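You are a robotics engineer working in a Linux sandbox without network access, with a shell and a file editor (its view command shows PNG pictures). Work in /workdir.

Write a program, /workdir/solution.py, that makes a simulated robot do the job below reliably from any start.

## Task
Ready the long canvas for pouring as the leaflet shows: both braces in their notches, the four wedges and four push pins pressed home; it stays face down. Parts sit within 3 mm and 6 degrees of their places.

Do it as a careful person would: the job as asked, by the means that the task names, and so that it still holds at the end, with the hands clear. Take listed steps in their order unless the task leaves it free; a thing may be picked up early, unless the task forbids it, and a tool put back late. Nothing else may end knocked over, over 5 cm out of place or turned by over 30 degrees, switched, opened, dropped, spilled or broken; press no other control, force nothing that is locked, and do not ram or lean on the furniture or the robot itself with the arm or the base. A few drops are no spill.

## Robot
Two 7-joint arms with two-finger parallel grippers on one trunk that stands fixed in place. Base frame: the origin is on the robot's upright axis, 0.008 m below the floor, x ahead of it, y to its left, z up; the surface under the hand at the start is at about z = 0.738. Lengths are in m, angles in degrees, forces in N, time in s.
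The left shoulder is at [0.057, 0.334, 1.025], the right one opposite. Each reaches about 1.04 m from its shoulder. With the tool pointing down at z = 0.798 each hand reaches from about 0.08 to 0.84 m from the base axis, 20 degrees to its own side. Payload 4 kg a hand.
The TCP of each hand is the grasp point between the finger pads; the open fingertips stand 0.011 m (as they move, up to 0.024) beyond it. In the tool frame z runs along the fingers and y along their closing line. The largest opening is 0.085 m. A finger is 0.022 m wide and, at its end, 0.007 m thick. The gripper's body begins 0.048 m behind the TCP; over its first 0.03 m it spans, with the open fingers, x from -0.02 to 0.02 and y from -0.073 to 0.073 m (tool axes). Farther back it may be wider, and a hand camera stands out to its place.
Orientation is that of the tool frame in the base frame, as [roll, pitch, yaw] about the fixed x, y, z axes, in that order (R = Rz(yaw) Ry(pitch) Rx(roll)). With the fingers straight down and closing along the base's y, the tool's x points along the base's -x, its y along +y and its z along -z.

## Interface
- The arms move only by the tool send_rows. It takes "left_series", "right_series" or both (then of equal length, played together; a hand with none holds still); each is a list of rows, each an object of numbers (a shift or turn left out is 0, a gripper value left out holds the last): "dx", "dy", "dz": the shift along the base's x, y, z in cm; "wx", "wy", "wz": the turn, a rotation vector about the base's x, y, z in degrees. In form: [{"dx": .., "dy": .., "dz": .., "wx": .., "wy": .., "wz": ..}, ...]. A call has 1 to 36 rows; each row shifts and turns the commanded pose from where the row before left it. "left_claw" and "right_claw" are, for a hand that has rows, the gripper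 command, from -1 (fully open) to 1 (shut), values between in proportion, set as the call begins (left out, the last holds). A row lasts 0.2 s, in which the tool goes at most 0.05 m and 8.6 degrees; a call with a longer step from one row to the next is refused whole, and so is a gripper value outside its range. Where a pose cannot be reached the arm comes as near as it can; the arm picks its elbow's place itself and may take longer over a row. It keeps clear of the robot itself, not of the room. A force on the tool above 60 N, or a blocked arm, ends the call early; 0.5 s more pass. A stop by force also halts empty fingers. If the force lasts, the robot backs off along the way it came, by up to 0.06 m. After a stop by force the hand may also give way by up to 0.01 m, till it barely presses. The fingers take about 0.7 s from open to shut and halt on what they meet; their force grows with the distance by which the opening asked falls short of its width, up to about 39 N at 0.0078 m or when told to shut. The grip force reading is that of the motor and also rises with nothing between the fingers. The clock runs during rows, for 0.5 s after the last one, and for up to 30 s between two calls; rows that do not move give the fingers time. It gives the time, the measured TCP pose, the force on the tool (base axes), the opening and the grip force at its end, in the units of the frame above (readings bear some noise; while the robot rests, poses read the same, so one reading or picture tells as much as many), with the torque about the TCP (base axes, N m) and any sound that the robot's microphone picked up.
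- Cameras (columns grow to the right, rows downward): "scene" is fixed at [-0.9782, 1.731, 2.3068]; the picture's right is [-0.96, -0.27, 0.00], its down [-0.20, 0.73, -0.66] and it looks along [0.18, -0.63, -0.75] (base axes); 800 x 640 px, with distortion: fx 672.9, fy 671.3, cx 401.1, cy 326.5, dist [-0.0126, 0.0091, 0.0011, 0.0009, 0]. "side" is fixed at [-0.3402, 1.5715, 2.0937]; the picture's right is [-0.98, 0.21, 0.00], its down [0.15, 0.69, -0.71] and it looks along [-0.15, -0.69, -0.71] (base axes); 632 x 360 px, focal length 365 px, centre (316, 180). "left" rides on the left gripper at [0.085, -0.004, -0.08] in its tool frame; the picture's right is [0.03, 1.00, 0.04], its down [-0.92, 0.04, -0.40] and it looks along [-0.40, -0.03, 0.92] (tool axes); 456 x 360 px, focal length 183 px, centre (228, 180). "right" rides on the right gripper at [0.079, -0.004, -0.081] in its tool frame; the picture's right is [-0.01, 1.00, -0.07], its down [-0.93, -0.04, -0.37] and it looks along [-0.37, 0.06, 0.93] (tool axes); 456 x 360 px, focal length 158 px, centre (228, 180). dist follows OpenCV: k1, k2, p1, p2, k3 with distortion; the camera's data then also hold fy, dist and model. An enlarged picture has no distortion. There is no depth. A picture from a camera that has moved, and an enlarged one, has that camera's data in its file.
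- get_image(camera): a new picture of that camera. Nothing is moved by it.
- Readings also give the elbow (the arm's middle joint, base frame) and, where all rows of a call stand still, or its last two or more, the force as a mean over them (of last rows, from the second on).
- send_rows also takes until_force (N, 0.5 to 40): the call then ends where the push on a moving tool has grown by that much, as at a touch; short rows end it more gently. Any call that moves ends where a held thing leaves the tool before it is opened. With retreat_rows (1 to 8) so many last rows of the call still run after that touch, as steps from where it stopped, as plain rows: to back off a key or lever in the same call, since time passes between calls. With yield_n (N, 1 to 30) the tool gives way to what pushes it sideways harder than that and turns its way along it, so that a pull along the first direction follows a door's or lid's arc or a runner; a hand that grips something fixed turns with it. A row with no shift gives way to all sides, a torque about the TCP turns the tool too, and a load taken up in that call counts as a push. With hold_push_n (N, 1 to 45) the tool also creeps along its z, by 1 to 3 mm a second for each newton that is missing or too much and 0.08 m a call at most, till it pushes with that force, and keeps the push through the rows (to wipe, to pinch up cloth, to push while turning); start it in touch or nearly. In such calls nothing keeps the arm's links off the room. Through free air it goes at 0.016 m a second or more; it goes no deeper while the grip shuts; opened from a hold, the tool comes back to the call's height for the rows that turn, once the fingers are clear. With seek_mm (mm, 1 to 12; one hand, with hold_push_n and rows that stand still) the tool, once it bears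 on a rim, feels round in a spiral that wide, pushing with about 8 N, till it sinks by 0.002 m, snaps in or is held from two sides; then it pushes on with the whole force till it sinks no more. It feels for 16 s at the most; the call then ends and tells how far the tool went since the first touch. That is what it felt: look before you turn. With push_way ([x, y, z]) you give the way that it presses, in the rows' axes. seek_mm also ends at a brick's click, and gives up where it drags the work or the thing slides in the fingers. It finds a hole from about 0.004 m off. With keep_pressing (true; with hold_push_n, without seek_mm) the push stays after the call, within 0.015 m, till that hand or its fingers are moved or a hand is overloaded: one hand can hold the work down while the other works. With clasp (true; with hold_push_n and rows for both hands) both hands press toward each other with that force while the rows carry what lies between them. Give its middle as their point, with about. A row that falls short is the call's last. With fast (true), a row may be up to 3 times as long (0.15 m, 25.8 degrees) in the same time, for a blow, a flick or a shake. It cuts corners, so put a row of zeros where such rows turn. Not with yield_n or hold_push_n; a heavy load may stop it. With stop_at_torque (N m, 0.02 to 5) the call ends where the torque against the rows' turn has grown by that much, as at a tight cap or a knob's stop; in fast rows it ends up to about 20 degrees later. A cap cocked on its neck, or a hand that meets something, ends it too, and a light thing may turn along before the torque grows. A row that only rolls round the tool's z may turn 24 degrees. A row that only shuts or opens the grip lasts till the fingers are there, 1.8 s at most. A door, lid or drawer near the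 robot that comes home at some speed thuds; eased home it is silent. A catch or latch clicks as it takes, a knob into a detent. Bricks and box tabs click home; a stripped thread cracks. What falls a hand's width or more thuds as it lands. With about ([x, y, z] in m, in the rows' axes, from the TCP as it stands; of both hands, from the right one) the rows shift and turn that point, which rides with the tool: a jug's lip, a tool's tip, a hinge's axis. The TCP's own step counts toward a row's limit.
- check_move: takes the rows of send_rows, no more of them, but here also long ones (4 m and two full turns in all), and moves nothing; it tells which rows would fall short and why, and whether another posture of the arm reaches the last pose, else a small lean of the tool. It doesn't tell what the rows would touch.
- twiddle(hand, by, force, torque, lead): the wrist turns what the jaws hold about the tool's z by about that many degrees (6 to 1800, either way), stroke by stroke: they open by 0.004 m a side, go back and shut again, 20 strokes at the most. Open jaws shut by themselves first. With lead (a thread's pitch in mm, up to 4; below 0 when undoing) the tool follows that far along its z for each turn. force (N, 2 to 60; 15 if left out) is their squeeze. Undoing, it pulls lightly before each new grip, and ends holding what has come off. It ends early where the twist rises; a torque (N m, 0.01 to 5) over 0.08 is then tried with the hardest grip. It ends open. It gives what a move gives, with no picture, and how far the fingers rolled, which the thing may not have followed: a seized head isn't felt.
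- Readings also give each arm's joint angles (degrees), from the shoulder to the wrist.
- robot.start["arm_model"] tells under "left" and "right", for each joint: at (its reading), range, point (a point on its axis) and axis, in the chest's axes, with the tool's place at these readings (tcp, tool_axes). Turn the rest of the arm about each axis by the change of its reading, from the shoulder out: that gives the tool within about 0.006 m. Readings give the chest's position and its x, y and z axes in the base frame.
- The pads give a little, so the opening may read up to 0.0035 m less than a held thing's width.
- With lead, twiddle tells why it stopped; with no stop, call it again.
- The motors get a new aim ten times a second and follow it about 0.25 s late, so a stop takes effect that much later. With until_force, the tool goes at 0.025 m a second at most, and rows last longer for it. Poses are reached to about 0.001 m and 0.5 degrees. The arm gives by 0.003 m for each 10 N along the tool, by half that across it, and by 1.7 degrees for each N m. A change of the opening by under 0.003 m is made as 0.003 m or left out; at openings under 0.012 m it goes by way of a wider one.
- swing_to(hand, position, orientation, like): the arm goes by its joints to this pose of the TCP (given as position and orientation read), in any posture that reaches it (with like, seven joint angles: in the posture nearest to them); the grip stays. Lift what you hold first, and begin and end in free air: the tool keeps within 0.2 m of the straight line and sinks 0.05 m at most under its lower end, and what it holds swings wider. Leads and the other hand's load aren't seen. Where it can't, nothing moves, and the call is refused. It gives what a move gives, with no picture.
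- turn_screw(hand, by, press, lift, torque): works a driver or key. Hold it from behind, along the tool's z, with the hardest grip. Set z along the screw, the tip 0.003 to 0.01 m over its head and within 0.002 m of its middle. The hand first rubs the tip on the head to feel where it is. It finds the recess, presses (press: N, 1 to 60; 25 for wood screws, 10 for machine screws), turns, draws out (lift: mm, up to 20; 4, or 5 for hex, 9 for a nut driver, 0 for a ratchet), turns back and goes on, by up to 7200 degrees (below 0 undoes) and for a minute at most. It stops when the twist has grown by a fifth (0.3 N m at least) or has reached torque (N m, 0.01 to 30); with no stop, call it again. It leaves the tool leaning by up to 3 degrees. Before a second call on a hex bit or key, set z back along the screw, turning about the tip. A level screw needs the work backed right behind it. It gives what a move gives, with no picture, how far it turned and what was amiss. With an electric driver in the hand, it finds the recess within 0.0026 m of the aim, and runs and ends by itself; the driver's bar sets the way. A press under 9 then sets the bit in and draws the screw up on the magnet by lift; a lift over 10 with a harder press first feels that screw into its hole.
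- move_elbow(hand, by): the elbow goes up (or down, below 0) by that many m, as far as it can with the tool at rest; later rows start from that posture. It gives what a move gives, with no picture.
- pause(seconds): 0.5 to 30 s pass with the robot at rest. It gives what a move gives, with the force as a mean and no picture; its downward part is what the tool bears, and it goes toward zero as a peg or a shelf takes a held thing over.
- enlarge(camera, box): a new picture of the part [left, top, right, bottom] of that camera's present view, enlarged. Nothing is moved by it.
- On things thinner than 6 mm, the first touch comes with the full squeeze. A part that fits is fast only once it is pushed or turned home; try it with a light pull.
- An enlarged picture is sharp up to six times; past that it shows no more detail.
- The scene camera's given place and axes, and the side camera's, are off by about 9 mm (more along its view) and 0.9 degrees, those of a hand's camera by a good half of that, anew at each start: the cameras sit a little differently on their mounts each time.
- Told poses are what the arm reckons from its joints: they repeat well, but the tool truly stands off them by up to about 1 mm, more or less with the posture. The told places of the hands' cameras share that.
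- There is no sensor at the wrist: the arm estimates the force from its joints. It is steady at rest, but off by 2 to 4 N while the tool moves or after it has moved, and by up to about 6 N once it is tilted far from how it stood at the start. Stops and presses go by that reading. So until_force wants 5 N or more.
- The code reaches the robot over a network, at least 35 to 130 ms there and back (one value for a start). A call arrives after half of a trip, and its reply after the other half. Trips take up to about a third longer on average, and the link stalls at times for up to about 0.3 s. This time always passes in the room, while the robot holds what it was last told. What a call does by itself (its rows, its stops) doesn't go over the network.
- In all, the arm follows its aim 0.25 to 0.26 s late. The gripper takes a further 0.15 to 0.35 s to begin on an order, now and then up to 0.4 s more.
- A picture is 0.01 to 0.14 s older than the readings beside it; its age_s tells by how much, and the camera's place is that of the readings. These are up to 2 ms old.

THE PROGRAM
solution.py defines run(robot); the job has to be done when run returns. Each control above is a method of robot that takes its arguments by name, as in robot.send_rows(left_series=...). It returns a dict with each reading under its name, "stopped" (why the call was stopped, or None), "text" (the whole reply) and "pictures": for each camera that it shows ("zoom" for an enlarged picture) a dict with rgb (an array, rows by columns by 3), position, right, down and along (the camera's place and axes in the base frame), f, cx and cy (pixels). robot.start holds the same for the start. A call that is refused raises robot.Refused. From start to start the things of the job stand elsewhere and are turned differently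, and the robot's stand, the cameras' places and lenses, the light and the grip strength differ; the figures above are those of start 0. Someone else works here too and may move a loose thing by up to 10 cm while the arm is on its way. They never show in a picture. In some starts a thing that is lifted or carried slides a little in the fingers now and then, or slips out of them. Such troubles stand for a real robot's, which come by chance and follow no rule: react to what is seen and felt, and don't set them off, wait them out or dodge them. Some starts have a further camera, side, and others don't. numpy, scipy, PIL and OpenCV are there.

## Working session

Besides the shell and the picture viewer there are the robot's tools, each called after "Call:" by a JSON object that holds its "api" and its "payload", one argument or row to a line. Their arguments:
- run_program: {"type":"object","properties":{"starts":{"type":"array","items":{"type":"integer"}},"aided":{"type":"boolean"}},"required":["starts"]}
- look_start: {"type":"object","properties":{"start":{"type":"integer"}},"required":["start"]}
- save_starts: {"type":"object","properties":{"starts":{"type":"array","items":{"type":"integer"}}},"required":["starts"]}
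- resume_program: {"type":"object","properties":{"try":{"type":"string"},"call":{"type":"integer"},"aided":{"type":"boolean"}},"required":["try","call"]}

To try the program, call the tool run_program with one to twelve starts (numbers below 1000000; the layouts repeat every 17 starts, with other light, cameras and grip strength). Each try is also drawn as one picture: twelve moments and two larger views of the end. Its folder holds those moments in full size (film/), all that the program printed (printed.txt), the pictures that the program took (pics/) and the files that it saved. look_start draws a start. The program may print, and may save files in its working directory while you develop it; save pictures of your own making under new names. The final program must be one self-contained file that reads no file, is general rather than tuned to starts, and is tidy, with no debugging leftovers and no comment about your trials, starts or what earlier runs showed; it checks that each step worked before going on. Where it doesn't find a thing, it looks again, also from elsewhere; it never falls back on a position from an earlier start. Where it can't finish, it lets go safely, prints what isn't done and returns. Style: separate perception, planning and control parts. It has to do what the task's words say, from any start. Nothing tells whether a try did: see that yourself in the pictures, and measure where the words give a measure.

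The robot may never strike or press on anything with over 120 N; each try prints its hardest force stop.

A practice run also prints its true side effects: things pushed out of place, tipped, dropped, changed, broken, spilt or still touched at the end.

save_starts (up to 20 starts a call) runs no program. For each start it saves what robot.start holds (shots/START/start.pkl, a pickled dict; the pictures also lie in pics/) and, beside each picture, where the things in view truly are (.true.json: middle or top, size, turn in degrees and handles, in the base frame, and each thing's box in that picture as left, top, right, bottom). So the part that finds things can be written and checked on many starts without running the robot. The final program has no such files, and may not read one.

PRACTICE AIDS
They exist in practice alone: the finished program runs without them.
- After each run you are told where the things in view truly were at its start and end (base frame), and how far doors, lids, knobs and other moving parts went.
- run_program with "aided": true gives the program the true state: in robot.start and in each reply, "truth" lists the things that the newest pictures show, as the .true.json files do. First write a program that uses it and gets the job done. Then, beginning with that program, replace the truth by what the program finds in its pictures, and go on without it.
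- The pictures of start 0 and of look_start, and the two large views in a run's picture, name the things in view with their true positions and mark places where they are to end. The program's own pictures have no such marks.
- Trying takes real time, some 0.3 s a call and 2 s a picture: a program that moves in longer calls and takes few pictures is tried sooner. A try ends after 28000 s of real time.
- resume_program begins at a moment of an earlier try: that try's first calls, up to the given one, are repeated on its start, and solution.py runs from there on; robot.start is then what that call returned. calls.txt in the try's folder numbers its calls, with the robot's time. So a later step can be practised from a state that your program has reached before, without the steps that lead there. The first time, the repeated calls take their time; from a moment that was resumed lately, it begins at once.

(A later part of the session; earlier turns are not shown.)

```bash
cd /workdir && ls && wc -l src/*.py && cat mk.sh && cat src/a_geom.py src/b_kit.py
```

```text
an0.py
an1.py
an2.py
collect.py
dev.py
drop.py
e1.py
e2.py
e3.py
e4.py
ed.py
ev.sh
lg.sh
lib0.py
mk.sh
mont.py
mv.sh
pic.py
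pics
redo.py
runs
sh.py
shots
solution.py
spy.py
src
src_011
start0
summ.py
t1.py
t10.py
t11.py
t2.py
t3.py
t4.py
t5.py
t6.py
t7.py
t8.py
t9.py
v
   92 src/a_geom.py
  233 src/b_kit.py
  156 src/c_view.py
  326 src/d_parts.py
  326 src/e_plan.py
  146 src/g_arm.py
  376 src/h_job.py
 1655 total
#!/bin/bash
# mk.sh [drops seed]
cat src/*.py spy.py > solution.py
if [ -n "$1" ]; then cat drop.py >> solution.py; echo "DROPS=($1); SEED=${2:-0}" >> solution.py; fi
python3 -c "import solution"
"""Readies a long canvas for pouring: two braces, then four wedges, then four push pins.

Lengths are in metres, angles in degrees, forces in newtons. A pose is a 4 x 4 matrix in the
robot's base frame unless said otherwise.
"""
import contextlib
import functools
import itertools
from dataclasses import dataclass, replace

import cv2
import numpy as np
from scipy.optimize import least_squares
from scipy.spatial.transform import Rotation

# ==================================================================================================
# Geometry
# ==================================================================================================

X, Y, Z = np.eye(3)
CORNERS = np.array([(-1, -1), (-1, 1), (1, 1), (1, -1)])


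def turn(axis, degrees=1.0):
    return Rotation.from_rotvec(np.multiply(axis, degrees), degrees=True).as_matrix()


def rotation_vector(rotation):
    return Rotation.from_matrix(rotation).as_rotvec(degrees=True)


def make_pose(position=(0, 0, 0), rotation=np.eye(3)):
    pose = np.eye(4)
    pose[:3, :3], pose[:3, 3] = rotation, position
    return pose


def inverse(pose):
    return make_pose(-pose[:3, :3].T @ pose[:3, 3], pose[:3, :3].T)


def apply(pose, points):
    return np.asarray(points) @ pose[:3, :3].T + pose[:3, 3]


def shifted(pose, by):
    return make_pose(pose[:3, 3] + by, pose[:3, :3])


def nudged(pose, change):
    """The pose after a shift (mm) and a turn (degrees), both in its own axes."""
    return pose @ make_pose(np.divide(change[:3], 1000), turn(change[3:]))


def blend(first, second, share):
    swing = rotation_vector(second[:3, :3] @ first[:3, :3].T)
    return make_pose((first + share * (second - first))[:3, 3], turn(swing, share) @ first[:3, :3])


def length(vector):
    return np.linalg.norm(vector, axis=-1)


def unit(vector):
    return vector / np.maximum(length(vector), 1e-12)[..., None]


def wrapped(angle):
    return (angle + 180) % 360 - 180


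def heading(vector):
    return np.degrees(np.arctan2(vector[1], vector[0]))


def angle_between(a, b):
    return np.degrees(np.arccos(np.clip(a @ b, -1, 1)))


def angle_about(axis, a, b):
    return np.degrees(np.arctan2(np.cross(a, b) @ axis, a @ b))


def circle(count):
    angles = np.linspace(0, 2 * np.pi, count, endpoint=False)
    return np.c_[np.cos(angles), np.sin(angles)]


def box_corners(xs, ys, zs):
    return np.array(list(itertools.product(xs, ys, zs)), float)


# ==================================================================================================
# Shapes of the kit (at its nominal size) and of the hand
# ==================================================================================================

# The canvas frame lies in the top of the bars: x across them and away from the robot, y to the left.
CANVAS_HALF = np.array([0.1, 0.2])
CANVAS_DEPTH = 0.0296
BAR_WIDTH = 0.035
CLOTH_HEM = 0.009
RING_AT = np.array([0.0780, 0.1775])
RING_RADIUS = 0.0086
NOTCH_AT, NOTCH_WIDTH, NOTCH_DEPTH, NOTCH_END = 0.0667, 0.0245, 0.0157, 0.0863
BOARD_THICKNESS = 0.0157
WORK_HEIGHT = 0.775  # where the search for the canvas begins; its real height is measured

FINGERS_DOWN = np.diag([1.0, -1.0, -1.0])
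FULL_OPENING = 0.085
WRIST_TO_TCP = 0.31


def fingertip(opening):
    """How far the fingertips stand beyond the TCP."""
    return np.interp(opening, [0, 0.02, 0.042, 0.064, 0.085], [0.0235, 0.024, 0.0222, 0.018, 0.011])


def hand_hulls(opening):
    """The fingers, their linkages and the palm, as convex point sets in the tool frame."""
    tip, half = fingertip(opening), opening / 2
    hulls = [np.r_[box_corners((-0.013, 0.013), (-0.02, 0.02), [-0.048]),
                   box_corners((-0.02, 0.02), (-0.045, 0.045), [-0.075])]]
    for side in (-1, 1):
        pad = box_corners((-0.011, 0.011), (half, half + 0.0075), (tip - 0.038, tip))
        back = box_corners((-0.008, 0.008), (half + 0.007, half + 0.0145), (tip - 0.04, tip - 0.006))
        link = np.r_[box_corners((-0.014, 0.014), (half + 0.001, half + 0.018), [tip - 0.037]),
                     box_corners((-0.018, 0.018), (half + 0.001, half + 0.034), [tip - 0.045]),
                     box_corners((-0.02, 0.02), (0.005, 0.068), [-0.068])]
        hulls += [hull * (1, side, 1) for hull in (pad, back, link)]
    return hulls


@functools.cache
def hand_points(opening):
    """Points all over the hand, its camera and the wrist, in the tool frame."""
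    hulls = hand_hulls(opening) + [box_corners(xs, (-y, y), zs) for xs, y, zs in (
        ((0.064, 0.1), 0.02, (-0.12, -0.08)), ((-0.055, -0.032), 0.016, (-0.121, -0.085)),
        ((-0.037, 0.037), 0.037, (-0.14, -0.103)), ((-0.045, 0.078), 0.045, (-0.17, -0.137)),
        ((-0.05, 0.05), 0.05, (-0.36, -0.17)))]
    shares = np.linspace(0, 1, 5)[:, None, None, None]
    points = [(hull * shares + hull[:, None] * (1 - shares)).reshape(-1, 3) for hull in hulls]
    return np.unique(np.concatenate(points).round(5), axis=0)


def block(*sections):
    """Rings of corner points of a solid with rectangular sections, each (z, half x, half y)."""
    return np.array([np.c_[CORNERS * (x, y), np.full(4, z)] for z, x, y in sections])


def lathe(*sections):
    """Rings of points of a solid with round sections, each (z, radius)."""
    return np.array([np.c_[circle(48) * radius, np.full(48, z)] for z, radius in sections])


@dataclass(frozen=True, eq=False)
class Kind:
    """A kind of part. Its frame lies in the middle of its top, with z up when it is seated."""
    name: str
    shape: np.ndarray     # rings of surface points from the top down
    seats: tuple          # (x, y, z, yaw) in the canvas frame
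    contrast: np.ndarray  # mixes of log colour that show its edges; on small parts they rise outwards
    edge: float           # a clear step in those mixes
    doubt: tuple          # how far it may be off a likely resting pose (mm, degrees)
    lying: np.ndarray     # its rotation when it lies on a flat ground


BRACE = Kind("brace", block((0, 0.0798, 0.0116), (-0.0157, 0.0798, 0.0116)),
             tuple((0, side * NOTCH_AT, 0, 0) for side in (-1, 1)),
             np.array([(0.3, 0.4, 0.3), (1.5, -1.5, 0), (0, 0.8, -0.8)]), 0.12, (3, 3, 3, 0.3, 2, 4), np.eye(3))
WEDGE = Kind("wedge", block((0, 0.0109, 0.003), (-0.014, 0.0109, 0.003), (-0.03, 0.01, 0.0015)),
             tuple((x * 0.0832, y * NOTCH_AT, 0.0146, 90) for x, y in CORNERS),
             np.array([(1.0, 0, 0), (1.0, 0, -1.0)]), 0.25, (3, 3, 3, 1, 2, 6), turn(X, 91))
PIN = Kind("push pin", lathe((0, 0.0085), (-0.0012, 0.011), (-0.0048, 0.011), (-0.0085, 0.006),
                             (-0.016, 0.0065), (-0.0215, 0.0133), (-0.023, 0.0133), (-0.0335, 0)),
           tuple((x, y, 0.023, 0) for x, y in CORNERS * RING_AT),
           np.array([(-1.0, 1.2, -0.2)]), 0.3, (3, 3, 3, 5, 5, 0.05), turn(Y, -96))
KINDS = (BRACE, WEDGE, PIN)


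@dataclass
class Box:
    pose: np.ndarray
    half: np.ndarray

    @classmethod
    def between(cls, frame, low, high):
        return cls(frame @ make_pose(np.add(low, high) / 2), np.abs(np.subtract(high, low)) / 2)

    def distance(self, points):
        """Distance from the surface, below zero inside."""
        beyond = np.abs(apply(inverse(self.pose), points)) - self.half
        return length(np.maximum(beyond, 0)) + np.minimum(beyond.max(-1), 0)

    def hides(self, eye, points):
        """Which of the points lie in the box or behind it, as seen from the eye."""
        eye, points = apply(inverse(self.pose), eye), apply(inverse(self.pose), points)
        core = self.half - 0.0012
        shares = (np.array([-core, core])[:, None] - eye) / (points - eye + 1e-12)
        return shares.min(0).max(-1) < np.minimum(shares.max(0).min(-1), 1)


def clearance(points, boxes, enough=0.03):
    """The least distance between the points and the boxes, as far as it is below enough."""
    low, high = points.min(0), points.max(0)
    near = [box for box in boxes
            if np.all(np.abs(box.pose[:3, 3] - (low + high) / 2)
                      < (high - low) / 2 + np.abs(box.pose[:3, :3]) @ box.half + enough)]
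    return min([enough] + [box.distance(points).min() for box in near])


@dataclass(eq=False)
class Part:
    kind: Kind
    pose: np.ndarray
    scale: float
    score: float = 0.0  # how well the pictures bear this pose out, from 0 to 1
    sight: tuple = (0, 0, 1)  # of a rough sighting: the line along which it may be off

    @property
    def shape(self):
        return self.kind.shape * self.scale

    @property
    def middle(self):
        return apply(self.pose, self.shape[:7].mean((0, 1)))

    @property
    def points(self):
        rings = self.shape[:, ::4] if self.kind is PIN else np.linspace(
            self.shape, np.roll(self.shape, 1, axis=1), 12, endpoint=False)
        return apply(self.pose, rings.reshape(-1, 3))

    @property
    def upright(self):
        return self.pose[2, 2] > 0.9

    def at(self, pose, score=0.0):
        return Part(self.kind, pose, self.scale, score)

    def centred(self, middle, rotation):
        return self.at(make_pose(middle - rotation @ self.at(np.eye(4)).middle, rotation))

    def boxes(self):
        shape = self.shape
        pieces = (shape[:3], shape[3:5], shape[5:7]) if self.kind is PIN else [shape]
        return [Box.between(self.pose, piece.min((0, 1)), piece.max((0, 1))) for piece in pieces]


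@dataclass
class Canvas:
    """Where the canvas lies and how large the kit is against its nominal size."""
    pose: np.ndarray
    scale: float

    def point(self, local):
        return apply(self.pose, np.multiply(local, self.scale))

    def local(self, points):
        return apply(inverse(self.pose), points) / self.scale

    def covers(self, point):
        return np.all(np.abs(self.local(point)[:2]) < CANVAS_HALF)

    def rings(self):
        return self.point(np.c_[CORNERS * RING_AT, np.zeros(4)])

    def seated(self, kind, seat):
        """A part as it would sit in that seat."""
        pose = make_pose(self.point(seat[:3]), self.pose[:3, :3] @ turn(Z, seat[3]))
        return Part(kind, pose, self.scale)

    def fixtures(self):
        """The table, the work board with its cleats and racks, and the canvas on it."""
        board, strip = -CANVAS_DEPTH, -CANVAS_DEPTH + BOARD_THICKNESS
        table = board - BOARD_THICKNESS
        (x, y), (inner_x, inner_y) = CANVAS_HALF, CANVAS_HALF - BAR_WIDTH
        near, far = NOTCH_AT - NOTCH_WIDTH / 2, NOTCH_AT + NOTCH_WIDTH / 2
        spans = [((-1, -1.5, -0.2), (1, 1.5, table)),
                 ((-0.188, -0.424, table), (0.148, 0.424, board)),
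                 ((-x, -y, board), (x, y, board + 0.0015)),
                 ((-0.108, 0.333, board), (0.093, 0.369, strip)),
                 ((-0.108, -0.366, board), (0.093, -0.335, strip))]
        for side in (-1, 1):
            spans += [((side * inner_x, low, board), (side * x, high, 0)) for low, high in (
                (-y, -far), (-near, near), (far, y))]
            spans += [((side * inner_x, -y, board), (side * x, y, -NOTCH_DEPTH)),
                      ((side * NOTCH_END, -y, board), (side * x, y, 0)),
                      ((-x, side * inner_y, board), (x, side * y, 0)),
                      ((side * x, -0.051, board), (side * (x + 0.014), 0.051, strip)),
                      ((-0.031, side * y, board), (0.031, side * (y + 0.014), strip))]
        return [Box.between(self.pose, *np.multiply(span, self.scale)) for span in spans]

    def leaflet_zone(self):
        """The room behind the board in which the leaflet leans back."""
        slope = self.pose @ make_pose((0.15, 0.02, -0.045), turn(Y, 32))
        return Box.between(slope, (0, -0.245, -0.05), (0.15, 0.245, 0.33))


@dataclass
class Scene:
    """What is known of the work: the canvas, the loose parts and the seats that are filled."""
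    canvas: Canvas
    loose: list
    filled: list  # (kind, seat)

    def loose_of(self, kind):
        return [part for part in self.loose if part.kind is kind]

    def open_seats(self, kind):
        return [seat for seat in kind.seats if (kind, seat) not in self.filled]

    def missing(self, kind):
        return len(self.open_seats(kind)) - len(self.loose_of(kind))

    def parts(self, without=None):
        return ([part for part in self.loose if part is not without]
                + [self.canvas.seated(kind, seat) for kind, seat in self.filled if (kind, seat) != without])

    def solids(self, without=None):
        return self.canvas.fixtures() + [box for part in self.parts(without) for box in part.boxes()]

    def obstacles(self, without=None):
        return self.solids(without) + [self.canvas.leaflet_zone()]
```

```bash
cd /workdir && cat src/c_view.py
```

```text
# ==================================================================================================
# Perception
# ==================================================================================================


def camera_pose(picture):
    axes = np.c_[picture["right"], picture["down"], picture["along"]]
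    return make_pose(picture["position"], Rotation.from_matrix(axes).as_matrix())


class View:
    """A hand camera's picture with its geometry and the pixels that the hand leaves free."""

    def __init__(self, picture, mount, correction, opening):
        self.rgb = picture["rgb"]
        self.focal = picture["f"]
        self.centre = np.array([picture["cx"], picture["cy"]]) - 0.5
        self.told = camera_pose(picture)
        self.pose = self.told @ correction
        self.tool = self.told @ inverse(mount)
        self.opening = opening
        self.free = np.ones(self.rgb.shape[:2], np.uint8)
        for hull in hand_hulls(opening):
            outline = cv2.convexHull(self.project(apply(self.tool, hull)).round().astype(np.int32))
            cv2.fillConvexPoly(self.free, outline, 0)
        margin = 2 * int(1 + 0.006 * self.focal) + 1
        self.free = cv2.erode(self.free, np.ones((margin, margin), np.uint8), borderValue=0)

    def project(self, points):
        local = apply(inverse(self.pose), points)
        return self.centre + self.focal * local[..., :2] / np.maximum(local[..., 2:], 0.005)

    def ray(self, pixels):
        flat = (np.asarray(pixels) - self.centre) / self.focal
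        return unit(np.concatenate([flat, np.ones_like(flat[..., :1])], -1) @ self.pose[:3, :3].T)

    def at_height(self, pixels, z):
        ray = self.ray(pixels)
        return self.pose[:3, 3] + ray * (z - self.pose[2, 3]) / np.minimum(ray[..., 2:], -1e-3)

    def sees(self, points):
        column, row = np.moveaxis(self.project(points).round().astype(int), -1, 0)
        rows, columns = self.free.shape
        return self.free[row.clip(0, rows - 1), column.clip(0, columns - 1)] > 0

    def pixel_size(self, point):
        return apply(inverse(self.pose), point)[2] / self.focal

    def log_colour(self, blur=0.7):
        return np.log(cv2.GaussianBlur(self.rgb.astype(np.float32), (0, 0), blur) + 12)

    def sample(self, image, points):
        """The image's values at a two-dimensional array of points in space."""
        pixels = self.project(points).astype(np.float32)
        return cv2.remap(image, pixels, None, cv2.INTER_LINEAR, borderMode=cv2.BORDER_REPLICATE)


def plane_grid(pose, half, step):
    """A square of points in the pose's xy plane, indexed by x, then y."""
    line = np.arange(-round(half / step), round(half / step) + 1) * step
    return pose[:3, 3] + line[:, None, None] * pose[:3, 0] + line[None, :, None] * pose[:3, 1]


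def patch_mean(image, offset, size, step):
    """For each cell of a grid image, the mean over a patch that lies at an offset from it."""
    cells = tuple(2 * round(extent / step / 2) + 1 for extent in size[::-1])
    shift = np.float32([[1, 0, -offset[1] / step], [0, 1, -offset[0] / step]])
    return cv2.warpAffine(cv2.blur(image, cells), shift, image.shape[1::-1])


# ---- the canvas ----------------------------------------------------------------------------------


def spot_canvas(view):
    """A rough canvas: four bars that are warmer in colour than what lies on both sides of them."""
    step = 0.005
    colour = view.log_colour()
    warmth = (colour[..., 0] + colour[..., 1]) / 2 - colour[..., 2]
    below = np.r_[view.pose[:2, 3], WORK_HEIGHT]
    best_score, best = 0.4, None
    for yaw in np.arange(-45, 46, 3):
        grid = plane_grid(make_pose(below, turn(Z, yaw)), 0.6, step)
        image = view.sample(warmth, grid)
        seen = view.sees(grid).astype(np.float32)
        for scale in np.arange(0.86, 1.15, 0.04):
            score = 0
            for axis, side, part in itertools.product((0, 1), (-1, 1), (-1, 1)):
                across, along = np.eye(2)[axis], np.eye(2)[1 - axis]
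                run = (CANVAS_HALF[1 - axis] - BAR_WIDTH - 0.01) * scale
                middle = (CANVAS_HALF[axis] - (BAR_WIDTH + CLOTH_HEM) / 2) * scale
                size = 0.01 * across + run * along
                inner, bar, outer = (side * (middle + out) * across + part * run / 2 * along
                                     for out in (-0.045, 0, 0.021))
                contrast = patch_mean(image, bar, size, step) - np.maximum(
                    patch_mean(image, inner, size, step), patch_mean(image, outer, size, step))
                score = score + np.tanh(contrast / 0.25) * patch_mean(seen, bar, size, step) / 8
            cell = np.unravel_index(score.argmax(), score.shape)
            if score[cell] > best_score:
                best_score, best = score[cell], Canvas(make_pose(grid[cell], turn(Z, yaw)), scale)
    return best


def find_ring(view, near, within):
    """The pixel at the middle of the ring printed round a pin hole, or None."""
    step = 0.0003
    grid = plane_grid(make_pose(near), within + 1.5 * RING_RADIUS, step)
    image = cv2.GaussianBlur(view.sample(view.log_colour(), grid)[..., :2].mean(-1), (0, 0), 1)
    lines = cv2.morphologyEx(image, cv2.MORPH_BLACKHAT, np.ones((11, 11), np.uint8)) * view.sees(grid)
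    matches = []
    for radius in range(round(0.85 * RING_RADIUS / step), round(1.15 * RING_RADIUS / step)):
        kernel = cv2.circle(np.zeros((81, 81), np.float32), (40, 40), radius, 1, 2)
        _, match, _, cell = cv2.minMaxLoc(cv2.filter2D(lines.clip(0, 0.2), -1, kernel / kernel.sum()))
        matches.append((match, radius, cell))
    match, radius, centre = max(matches)
    if match < 0.11:
        return None
    spokes = circle(72)
    terms = np.c_[np.ones(72), spokes, spokes[:, 0] * spokes[:, 1], spokes[:, 0] ** 2 - 0.5]
    for _ in range(3):
        radii = radius + np.arange(-6, 6.1, 0.5)
        cells = np.float32(centre + spokes[:, None] * radii[:, None])
        darkness = cv2.remap(lines, cells, None, cv2.INTER_LINEAR)
        weight = np.maximum(darkness - 0.5 * darkness.max(1, keepdims=True), 1e-9)
        found = weight @ radii / weight.sum(1)
        fit = np.linalg.lstsq(terms, found, rcond=None)[0]
        radius, centre = fit[0], centre + fit[1:3]
    if np.std(terms @ fit - found) > 0.6 or darkness.max(1).min() < 0.04:
        return None
    return view.project(grid[0, 0] + step * np.r_[centre[::-1], 0])


def fit_canvas(sightings, guess, correction, doubt):
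    """Fits the canvas and the camera's mount to ring sightings, each (view, ring number, pixel).

    doubt tells how far the following may be off, and what it leaves out stays as it is: the canvas's
    x, y (mm), yaw, height (mm) and size (percent), then the mount's shift (mm) and turn.
    Returns the canvas, the mount's correction and how far each sighting misses its ring.
    """
    def unpack(values):
        change = np.r_[values, np.zeros(11 - len(values))]
        pose = nudged(guess.pose, [change[0], change[1], change[3], 0, 0, change[2]])
        return Canvas(pose, guess.scale + change[4] / 100), nudged(correction, change[5:])

    def misses(values):
        canvas, mount = unpack(values)
        rings, rows = canvas.rings(), []
        for view, number, pixel in sightings:
            local = apply(inverse(view.told @ mount), rings[number])
            rows.append(local[:2] - local[2] * (pixel - view.centre) / view.focal)
        return np.reshape(rows, (-1, 2))

    values = least_squares(lambda v: np.r_[misses(v).ravel() / 0.0003, v / doubt],
                           np.zeros(len(doubt)), loss="soft_l1", f_scale=2).x
    return *unpack(values), length(misses(values))
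```

```bash
cd /workdir && cat src/d_parts.py
```

```text
# ---- spotting parts in an overview ---------------------------------------------------------------


def spot_braces(view, canvas):
    """Rough braces: warm-coloured strips of the right size with an edge on all four sides."""
    step, scale = 0.002, canvas.scale
    half_length, half_width = BRACE.shape[0].max(0)[:2] * scale
    colour = view.log_colour(0.9) @ np.float32(BRACE.contrast.T)
    middle = view.at_height(np.array(view.free.shape[::-1]) / 2, canvas.point([0, 0, -0.018])[2])
    found = []
    for yaw in np.arange(0, 180, 3):
        grid = plane_grid(make_pose(middle, turn(Z, yaw)), 0.3, step)
        image, seen = view.sample(colour, grid), view.sees(grid)
        sides, ends = (np.tanh(length(patch_mean(np.gradient(image, axis=axis), (0, 0), size, step))
                               / (0.6 * BRACE.edge)) * seen
                       for axis, size in ((1, (0.04, 0)), (0, (0, 0.016))))
        near_side, near_end = cv2.dilate(sides, np.ones((1, 3))), cv2.dilate(ends, np.ones((5, 1)))
        pieces = [patch_mean(near_side, (along * half_length, side * 0.9 * half_width), (0.02, 0), step)
                  for along in (-0.65, 0, 0.65) for side in (-1, 1)]
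        pieces += 2 * [patch_mean(near_end, (side * half_length, 0), (0, 0), step) for side in (-1, 1)]
        body = (1.7 * half_length, half_width)
        crossings = cv2.dilate(ends, np.ones((round(body[0] / step) | 1, 1)))
        warmth = patch_mean(image[..., 1] + image[..., 2], (0, 0), body, step)
        score = np.exp(np.log(np.add(pieces, 0.01)).mean(0)) * (1 - 0.5 * crossings) * (warmth > 0.3)
        for cell in zip(*np.nonzero((score > 0.45) & (score == cv2.dilate(score, np.ones((15, 15)))))):
            found.append(Part(BRACE, make_pose(grid[cell], turn(Z, yaw)), scale, float(score[cell])))
    return distinct(found)


def spot_blobs(view, canvas, kind):
    """Rough push pins (red blobs) or wedges (small dark blobs without colour)."""
    colour = view.log_colour()
    height = canvas.point([0, 0, -0.008])[2]
    pixel = view.pixel_size(view.at_height(np.array(view.free.shape[::-1]) / 2, height))
    disc = cv2.getStructuringElement(cv2.MORPH_ELLIPSE, (round(0.04 / pixel) | 1,) * 2)
    mix = (colour @ np.float32(kind.contrast.T))[..., 0]
    depth = cv2.morphologyEx(mix, cv2.MORPH_BLACKHAT, disc)
    if kind is PIN:
        mask, areas = (depth > 0.35) & (mix < -0.6), (2.5e-4, 1.4e-3)
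    else:
        warmth = colour[..., 0] - colour[..., 2]
        grey = np.percentile(warmth[colour.mean(-1) > np.percentile(colour.mean(-1), 25)], 8)
        mask, areas = (depth > 0.28) & (warmth < grey + 0.38), (7e-5, 1.1e-3)
    mask = cv2.morphologyEx(np.uint8(mask), cv2.MORPH_OPEN, np.ones((3, 3)))
    count, labels, stats, centres = cv2.connectedComponentsWithStats(mask)
    found = []
    for label in range(1, count):
        blob = labels == label
        if (areas[0] < stats[label, 4] * pixel ** 2 < areas[1] and view.free[blob].all()
                and 0.014 < stats[label, 2:4].max() * pixel < 0.055):
            score = float(np.tanh(depth[blob].mean()))
            found.append(Part(kind, make_pose(view.at_height(centres[label], height) + 0.012 * Z),
                              canvas.scale, score))
    return found


def overlaps(part, others):
    return any(box.distance(part.middle) < 0.011
               for other in others if other.kind is part.kind for box in other.boxes())


def distinct(parts):
    """The parts, best first, without second sightings of the same one."""
    kept = []
    for part in sorted(parts, key=lambda part: -part.score):
        if not overlaps(part, kept):
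            kept.append(part)
    return kept


def candidates(views, scene, kind):
    """Rough sightings of parts that aren't known yet, the likeliest first."""
    canvas, found = scene.canvas, []
    for view in views:
        for part in spot_braces(view, canvas) if kind is BRACE else spot_blobs(view, canvas, kind):
            if canvas.local(part.middle)[0] > -0.2 and not overlaps(part, scene.parts()):
                on_leaflet = canvas.leaflet_zone().hides(view.pose[:3, 3], part.middle[None])[0]
                part.score -= 0.5 * on_leaflet + 0.15 * canvas.covers(part.middle)
                part.sight = view.pose[:3, 3] - part.middle
                found.append(part)
    return distinct(found)


# ---- fitting a part's outline to close views -----------------------------------------------------


def block_edges(part, eye):
    """Pieces of a block's edges that face the eye: middles, half vectors, whether on its outline."""
    rings = part.shape
    following = np.roll(rings, -1, axis=1)
    normals = np.cross(following[:-1] - rings[:-1], rings[1:] - rings[:-1])
    facing = (normals * (eye - rings[:-1])).sum(-1) > 0
    edges = []
    for k in range(4):
        edges.append((rings[0, k], following[0, k], facing[0, k], eye[2] > 0))
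        edges.append((rings[-1, k], following[-1, k], facing[-1, k], eye[2] < rings[-1, 0, 2]))
        edges += [(rings[n, k], rings[n + 1, k], facing[n, k], facing[n, k - 1]) for n in range(len(facing))]
    pieces = []
    for start, end, first, second in edges:
        if first or second:
            count = 2 if length(end - start) < 0.018 else 3 if length(end - start) < 0.05 else 8
            pieces += [(start + (end - start) * (n + 0.7) / (count + 0.4),
                        (end - start) / (2 * count + 0.8), first != second) for n in range(count)]
    return [np.array(column) for column in zip(*pieces)]


def rim_edges(part, view):
    """Evenly spaced pieces of the outline of a push pin's head: middles, half vectors, ways out."""
    points, count = part.shape[:7].reshape(-1, 3), part.shape.shape[1]
    flat = view.project(apply(part.pose, points))
    flat = np.float32(5 + 190 * (flat - flat.min(0)) / np.ptp(flat, axis=0).max())
    inside, sides = np.zeros((200, 200), np.uint8), []
    for first in range(0, len(points) - count, count):
        hull = first + cv2.convexHull(flat[first:first + 2 * count], returnPoints=False)[:, 0]
        cv2.fillConvexPoly(inside, flat[hull].round().astype(np.int32), 1)
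        sides.append((hull, np.roll(hull, -1)))
    starts, ends = np.hstack(sides)
    along = flat[ends] - flat[starts]
    column, row = ((flat[starts] + flat[ends]) / 2 + 2 * unit(along[:, ::-1] * (1, -1))).round().astype(int).T
    run = np.cumsum(length(along) * (inside[row, column] == 0))
    places = np.interp((np.arange(28) + 0.5) / 28 * run[-1], np.r_[0, run], np.arange(len(run) + 1))
    starts, ends = points[starts[places.astype(int)]], points[ends[places.astype(int)]]
    normals = unit(along[places.astype(int), ::-1] * (1, -1))
    return starts + (places % 1)[:, None] * (ends - starts), 0.001 * unit(ends - starts), normals


class EdgeImage:
    """Measures, in one view, how clear an edge lies where a part's pose would put one."""

    def __init__(self, view, part, covers):
        self.view, self.covers, self.rising = view, covers, part.kind is not BRACE
        self.pixel = view.pixel_size(part.middle)
        self.image = view.log_colour(0.6) @ np.float32(part.kind.contrast.T / part.kind.edge)
        self.slopes = {}

    def outline(self, part):
        """The visible edge pieces: middles (part frame), pixels along them, normals, outline flags."""
        view, eye = self.view, self.view.pose[:3, 3]
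        if part.kind is PIN:
            middles, halves, outward = rim_edges(part, view)
            outer = np.ones(len(middles), bool)
        else:
            middles, halves, outer = block_edges(part, apply(inverse(part.pose), eye))
            outward = view.project(apply(part.pose, middles)) - view.project(part.middle)
        points = apply(part.pose, middles[:, None] + halves[:, None] * np.linspace(-1, 1, 5)[:, None])
        pixels = view.project(points)
        along = pixels[:, -1] - pixels[:, 0]
        seen = view.sees(points).all(1) & (length(along) * self.pixel > 0.4 * length(halves))
        for box in self.covers:
            seen &= ~box.hides(eye, points[:, 2])
        normals = unit(along[:, ::-1] * (1, -1))
        normals *= np.sign((outward * normals).sum(1))[:, None]
        return middles[seen], pixels[seen], normals[seen], outer[seen]

    def steps(self, pixels, normals, outer, shifts, blur):
        """The step across each piece at each shift in pixels; 1 is a clear one."""
        if blur not in self.slopes:
            smooth = np.atleast_3d(cv2.GaussianBlur(self.image, (0, 0), blur)) * 2.5 * np.hypot(blur, 1.2)
            self.slopes[blur] = [np.float32(np.gradient(smooth, axis=axis)) for axis in (1, 0)]
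        places = np.float32(pixels[:, :, None] + shifts[:, None])
        step = 0
        for slope, share in zip(self.slopes[blur], normals.T):
            values = cv2.remap(slope, places.reshape(-1, *places.shape[2:]), None, cv2.INTER_LINEAR)
            step = step + values.reshape(*places.shape[:3], -1).mean(1) * share[:, None, None]
        return length(np.where(self.rising & outer[:, None, None], np.maximum(step, 0), step))

    def support(self, part, shifts, blur):
        """For each shift of the part in space, its edges' summed clearness, and what that could be."""
        middles, pixels, normals, outer = self.outline(part)
        if len(outer) == 0:
            return np.zeros(len(shifts)), 0.0
        middles = apply(part.pose, middles)[:, None]
        moved = self.view.project(middles + shifts) - self.view.project(middles)
        weights = np.where(outer, 1.0, 0.3)
        return weights @ np.tanh(self.steps(pixels, normals, outer, moved, blur)), weights.sum()

    def nearest_edges(self, part, reach):
        """The likeliest edge within reach of each piece: middles, normals, offsets, weights."""
        middles, pixels, normals, outer = self.outline(part)
        if len(outer) == 0:
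            return middles, normals, np.zeros(0), np.zeros(0)
        reach = max(reach / self.pixel, 2.0)
        offsets = np.arange(-reach, reach + 0.1, 0.25)
        steps = self.steps(pixels, normals, outer, normals[:, None] * offsets[:, None], 0.8)
        peaks = (steps >= np.roll(steps, 1, 1)) & (steps >= np.roll(steps, -1, 1))
        peaks[:, [0, -1]] = False
        merit = peaks * steps / (1 + steps) * np.exp(-0.7 * (offsets / reach) ** 2)
        weights = np.tanh(3 * merit.max(1)) * np.where(outer, 1.0, 0.5)
        return middles, normals, (pixels[:, 2] * normals).sum(1) + offsets[merit.argmax(1)], weights


def best_shift(images, part, shifts, blur):
    """The part after the one of the shifts that suits the pictures best, with its score."""
    sums, totals = zip(*(image.support(part, shifts, max(0.8, round(blur / image.pixel, 1)))
                         for image in images))
    scores = sum(sums) / (sum(totals) + 3 * len(images))
    return part.at(shifted(part.pose, shifts[scores.argmax()]), float(scores.max()))


def refine(images, part, doubt, reaches=(0.003, 0.002, 0.001, 0.001)):
    """Draws the part's outline onto the edges; doubt tells how far its pose may be off (mm, degrees)."""
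    change = np.zeros(6)
    for reach in reaches:
        edges = [image.nearest_edges(part.at(nudged(part.pose, change)), reach) for image in images]

        def misses(values):
            pose, rows = nudged(part.pose, values), [values / doubt]
            for image, (middles, normals, offsets, weights) in zip(images, edges):
                across = (image.view.project(apply(pose, middles)) * normals).sum(1) - offsets
                rows.append(weights * across * image.pixel / (reach / 5))
            return np.concatenate(rows)

        change = least_squares(misses, change, loss="soft_l1", max_nfev=15).x
    return best_shift(images, part.at(nudged(part.pose, change)), np.zeros((1, 3)), 0)


def shift_grid(within):
    shifts = np.zeros((1, 3))
    for way in within:
        steps = round(length(way * (1, 1, 0.5)) / 0.0015)
        shifts = (shifts[:, None] + np.linspace(-way, way, 2 * steps + 1)).reshape(-1, 3)
    return shifts


def fit_part(views, guesses, covers, within, doubt, plausible=bool, tries=6):
    """The part as the views show it, starting from the best few guesses; None if none is plausible.

    within holds the vectors along which a guess may be off, the least certain first.
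    """
    central = guesses[len(guesses) // 2]
    covers = [box for box in covers if clearance(central.points, [box], 0.05) < 0.05]
    images = [EdgeImage(view, central, covers) for view in views]
    rough = sorted((best_shift(images, guess, shift_grid(within), 0.0007) for guess in guesses),
                   key=lambda part: -part.score)
    fine = []
    for part in itertools.islice(filter(plausible, rough), tries):
        part = best_shift(images, refine(images, part, doubt), shift_grid(within[:1]), 0.0005)
        fine.append(refine(images, part, doubt, reaches=(0.0015, 0.001)))
    return max(filter(plausible, fine), key=lambda part: part.score, default=None)


def usual_rotations(rough, canvas):
    """The usual ways in which a roughly spotted part stands or lies."""
    if rough.kind is BRACE:
        slopes = [0 * Z] + [side * 11 * canvas.pose[:3, axis] for axis in (0, 1) for side in (-1, 1)]
        return [turn(slope) @ rough.pose[:3, :3] @ turn(Z, yaw) for slope in slopes for yaw in (-3, 0, 3)]
    standing = [turn(Z, yaw) for yaw in (range(0, 180, 15) if rough.kind is WEDGE else [0])]
    lying = [turn(Z, yaw) @ rough.kind.lying for yaw in range(0, 360, 15)]
    return [canvas.pose[:3, :3] @ rotation for rotation in standing + lying]


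def all_rotations(rough):
    """All the ways in which it may have come to rest."""
    if rough.kind is BRACE:
        return [turn(Z, heading(rough.pose[:, 0])) @ turn(Y, pitch) @ turn(X, roll)
                for pitch in range(-20, 21, 4) for roll in range(-75, 91, 15)]
    if rough.kind is WEDGE:
        tilts = [turn(Y, roll) @ turn(X, tilt)
                 for roll in range(-90, 91, 30) for tilt in range(0, 181, 30) if abs(roll) < 90 or not tilt]
    else:
        tilts = [turn(Y, -tilt) for tilt in (0, 20, 40, 60, 78, 96, 115, 135, 155, 180)]
    return [turn(Z, yaw) @ tilt for tilt in tilts for yaw in range(0, 360, 15)]


def at_rest(part, solids):
    """Whether the part neither floats nor sinks into anything; a tip may stick in a hole."""
    points = part.points
    body = points[points[:, 2] > part.middle[2]] if part.kind is not BRACE and part.pose[2, 2] > 0.5 else points
    return clearance(points, solids) < 0.005 and clearance(body, solids) > -0.004


def measure_loose(views, rough, canvas, solids):
    """The usual pose that suits a roughly spotted part best, or None."""
    height = canvas.local(rough.middle)[2]
    guesses = [rough.centred(rough.middle + np.divide(rough.sight, rough.sight[2]) * (level - height), rotation)
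               for level in (-0.038, -0.023, -0.008, 0.007) for rotation in usual_rotations(rough, canvas)]
    within = rough.pose[:3, :3] * ((0.018, 0.009, 0.006) if rough.kind is BRACE else (0.009, 0.009, 0.006))
    return fit_part(views, guesses, solids, within.T, rough.kind.doubt, lambda part: at_rest(part, solids))


def measure_fallen(views, rough, solids):
    """Of all poses, the one that suits a part best whose place is about known, or None."""
    guesses = [rough.centred(rough.middle, rotation) for rotation in all_rotations(rough)] + [rough]
    part = fit_part(views, guesses, solids, np.diag((0.006, 0.006, 0.009)),
                    np.maximum(rough.kind.doubt, (0, 0, 0, 8, 8, 0)), lambda part: at_rest(part, solids), tries=16)
    if part is None or part.upright:
        return part
    gap = clearance(np.r_[part.middle[:2], part.points[:, 2].min()][None], solids)
    return part.at(shifted(part.pose, -gap * Z), part.score) if abs(gap) < 0.003 else part


def measure_seated(views, part, solids):
    """The part that the views show in or close to a seat."""
    return fit_part(views, [part], solids, (part.pose[:3, :3] * (0.0075, 0.003, 0.003)).T, (3, 3, 1, 1, 1, 2))


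def sits_well(part, goal):
    """Whether a measured part is in its seat, or in the mouth of it so that a push takes it home."""
    off = part.middle - goal.middle
    if part.kind is BRACE:
        return part.score > 0.78 and length(off[:2]) < 0.0026 and off[2] < 0.005
    return part.score > 0.55 and length(off[:2]) < 0.004


def measure_again(view, part, solids):
    """The part where one more view shows it, or None if that view shows it gone."""
    if EdgeImage(view, part, solids).outline(part)[3].sum() < 7:
        return part
    seen = fit_part([view], [part], solids, 0.003 * np.eye(3)[:2], (1, 1, 0.3, 0.3, 0.3, 1))
    return seen if seen.score > 0.5 else None


def measure_held(view, part):
    """A held part as the hand's own camera shows it: unchanged, unless it has clearly slid."""
    closing = view.tool[:3, 1]
    still = fit_part([view], [part], [], [0.003 * closing], np.full(6, 0.4))
    pivot = view.tool @ make_pose((fingertip(view.opening) - 0.006) * Z)
    guesses = [part.at(nudged(pivot, [0, 0, 0, 0, tilt, 0]) @ inverse(pivot) @ still.pose)
               for tilt in ([0] if part.kind is WEDGE else range(-12, 13, 4))]
    within = [0.009 * Z] + [0.012 * part.pose[:3, 0]] * (part.kind is BRACE)
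    slid = fit_part([view], guesses, [], within, np.r_[np.ones(3), 0.5 + np.abs(closing @ part.pose[:3, :3])])
    if slid.score < max(still.score + 0.15, 0.55):
        return part.at(part.pose, still.score)
    return part.at(shifted(slid.pose, (part.middle - slid.middle) @ closing * closing), slid.score)
```

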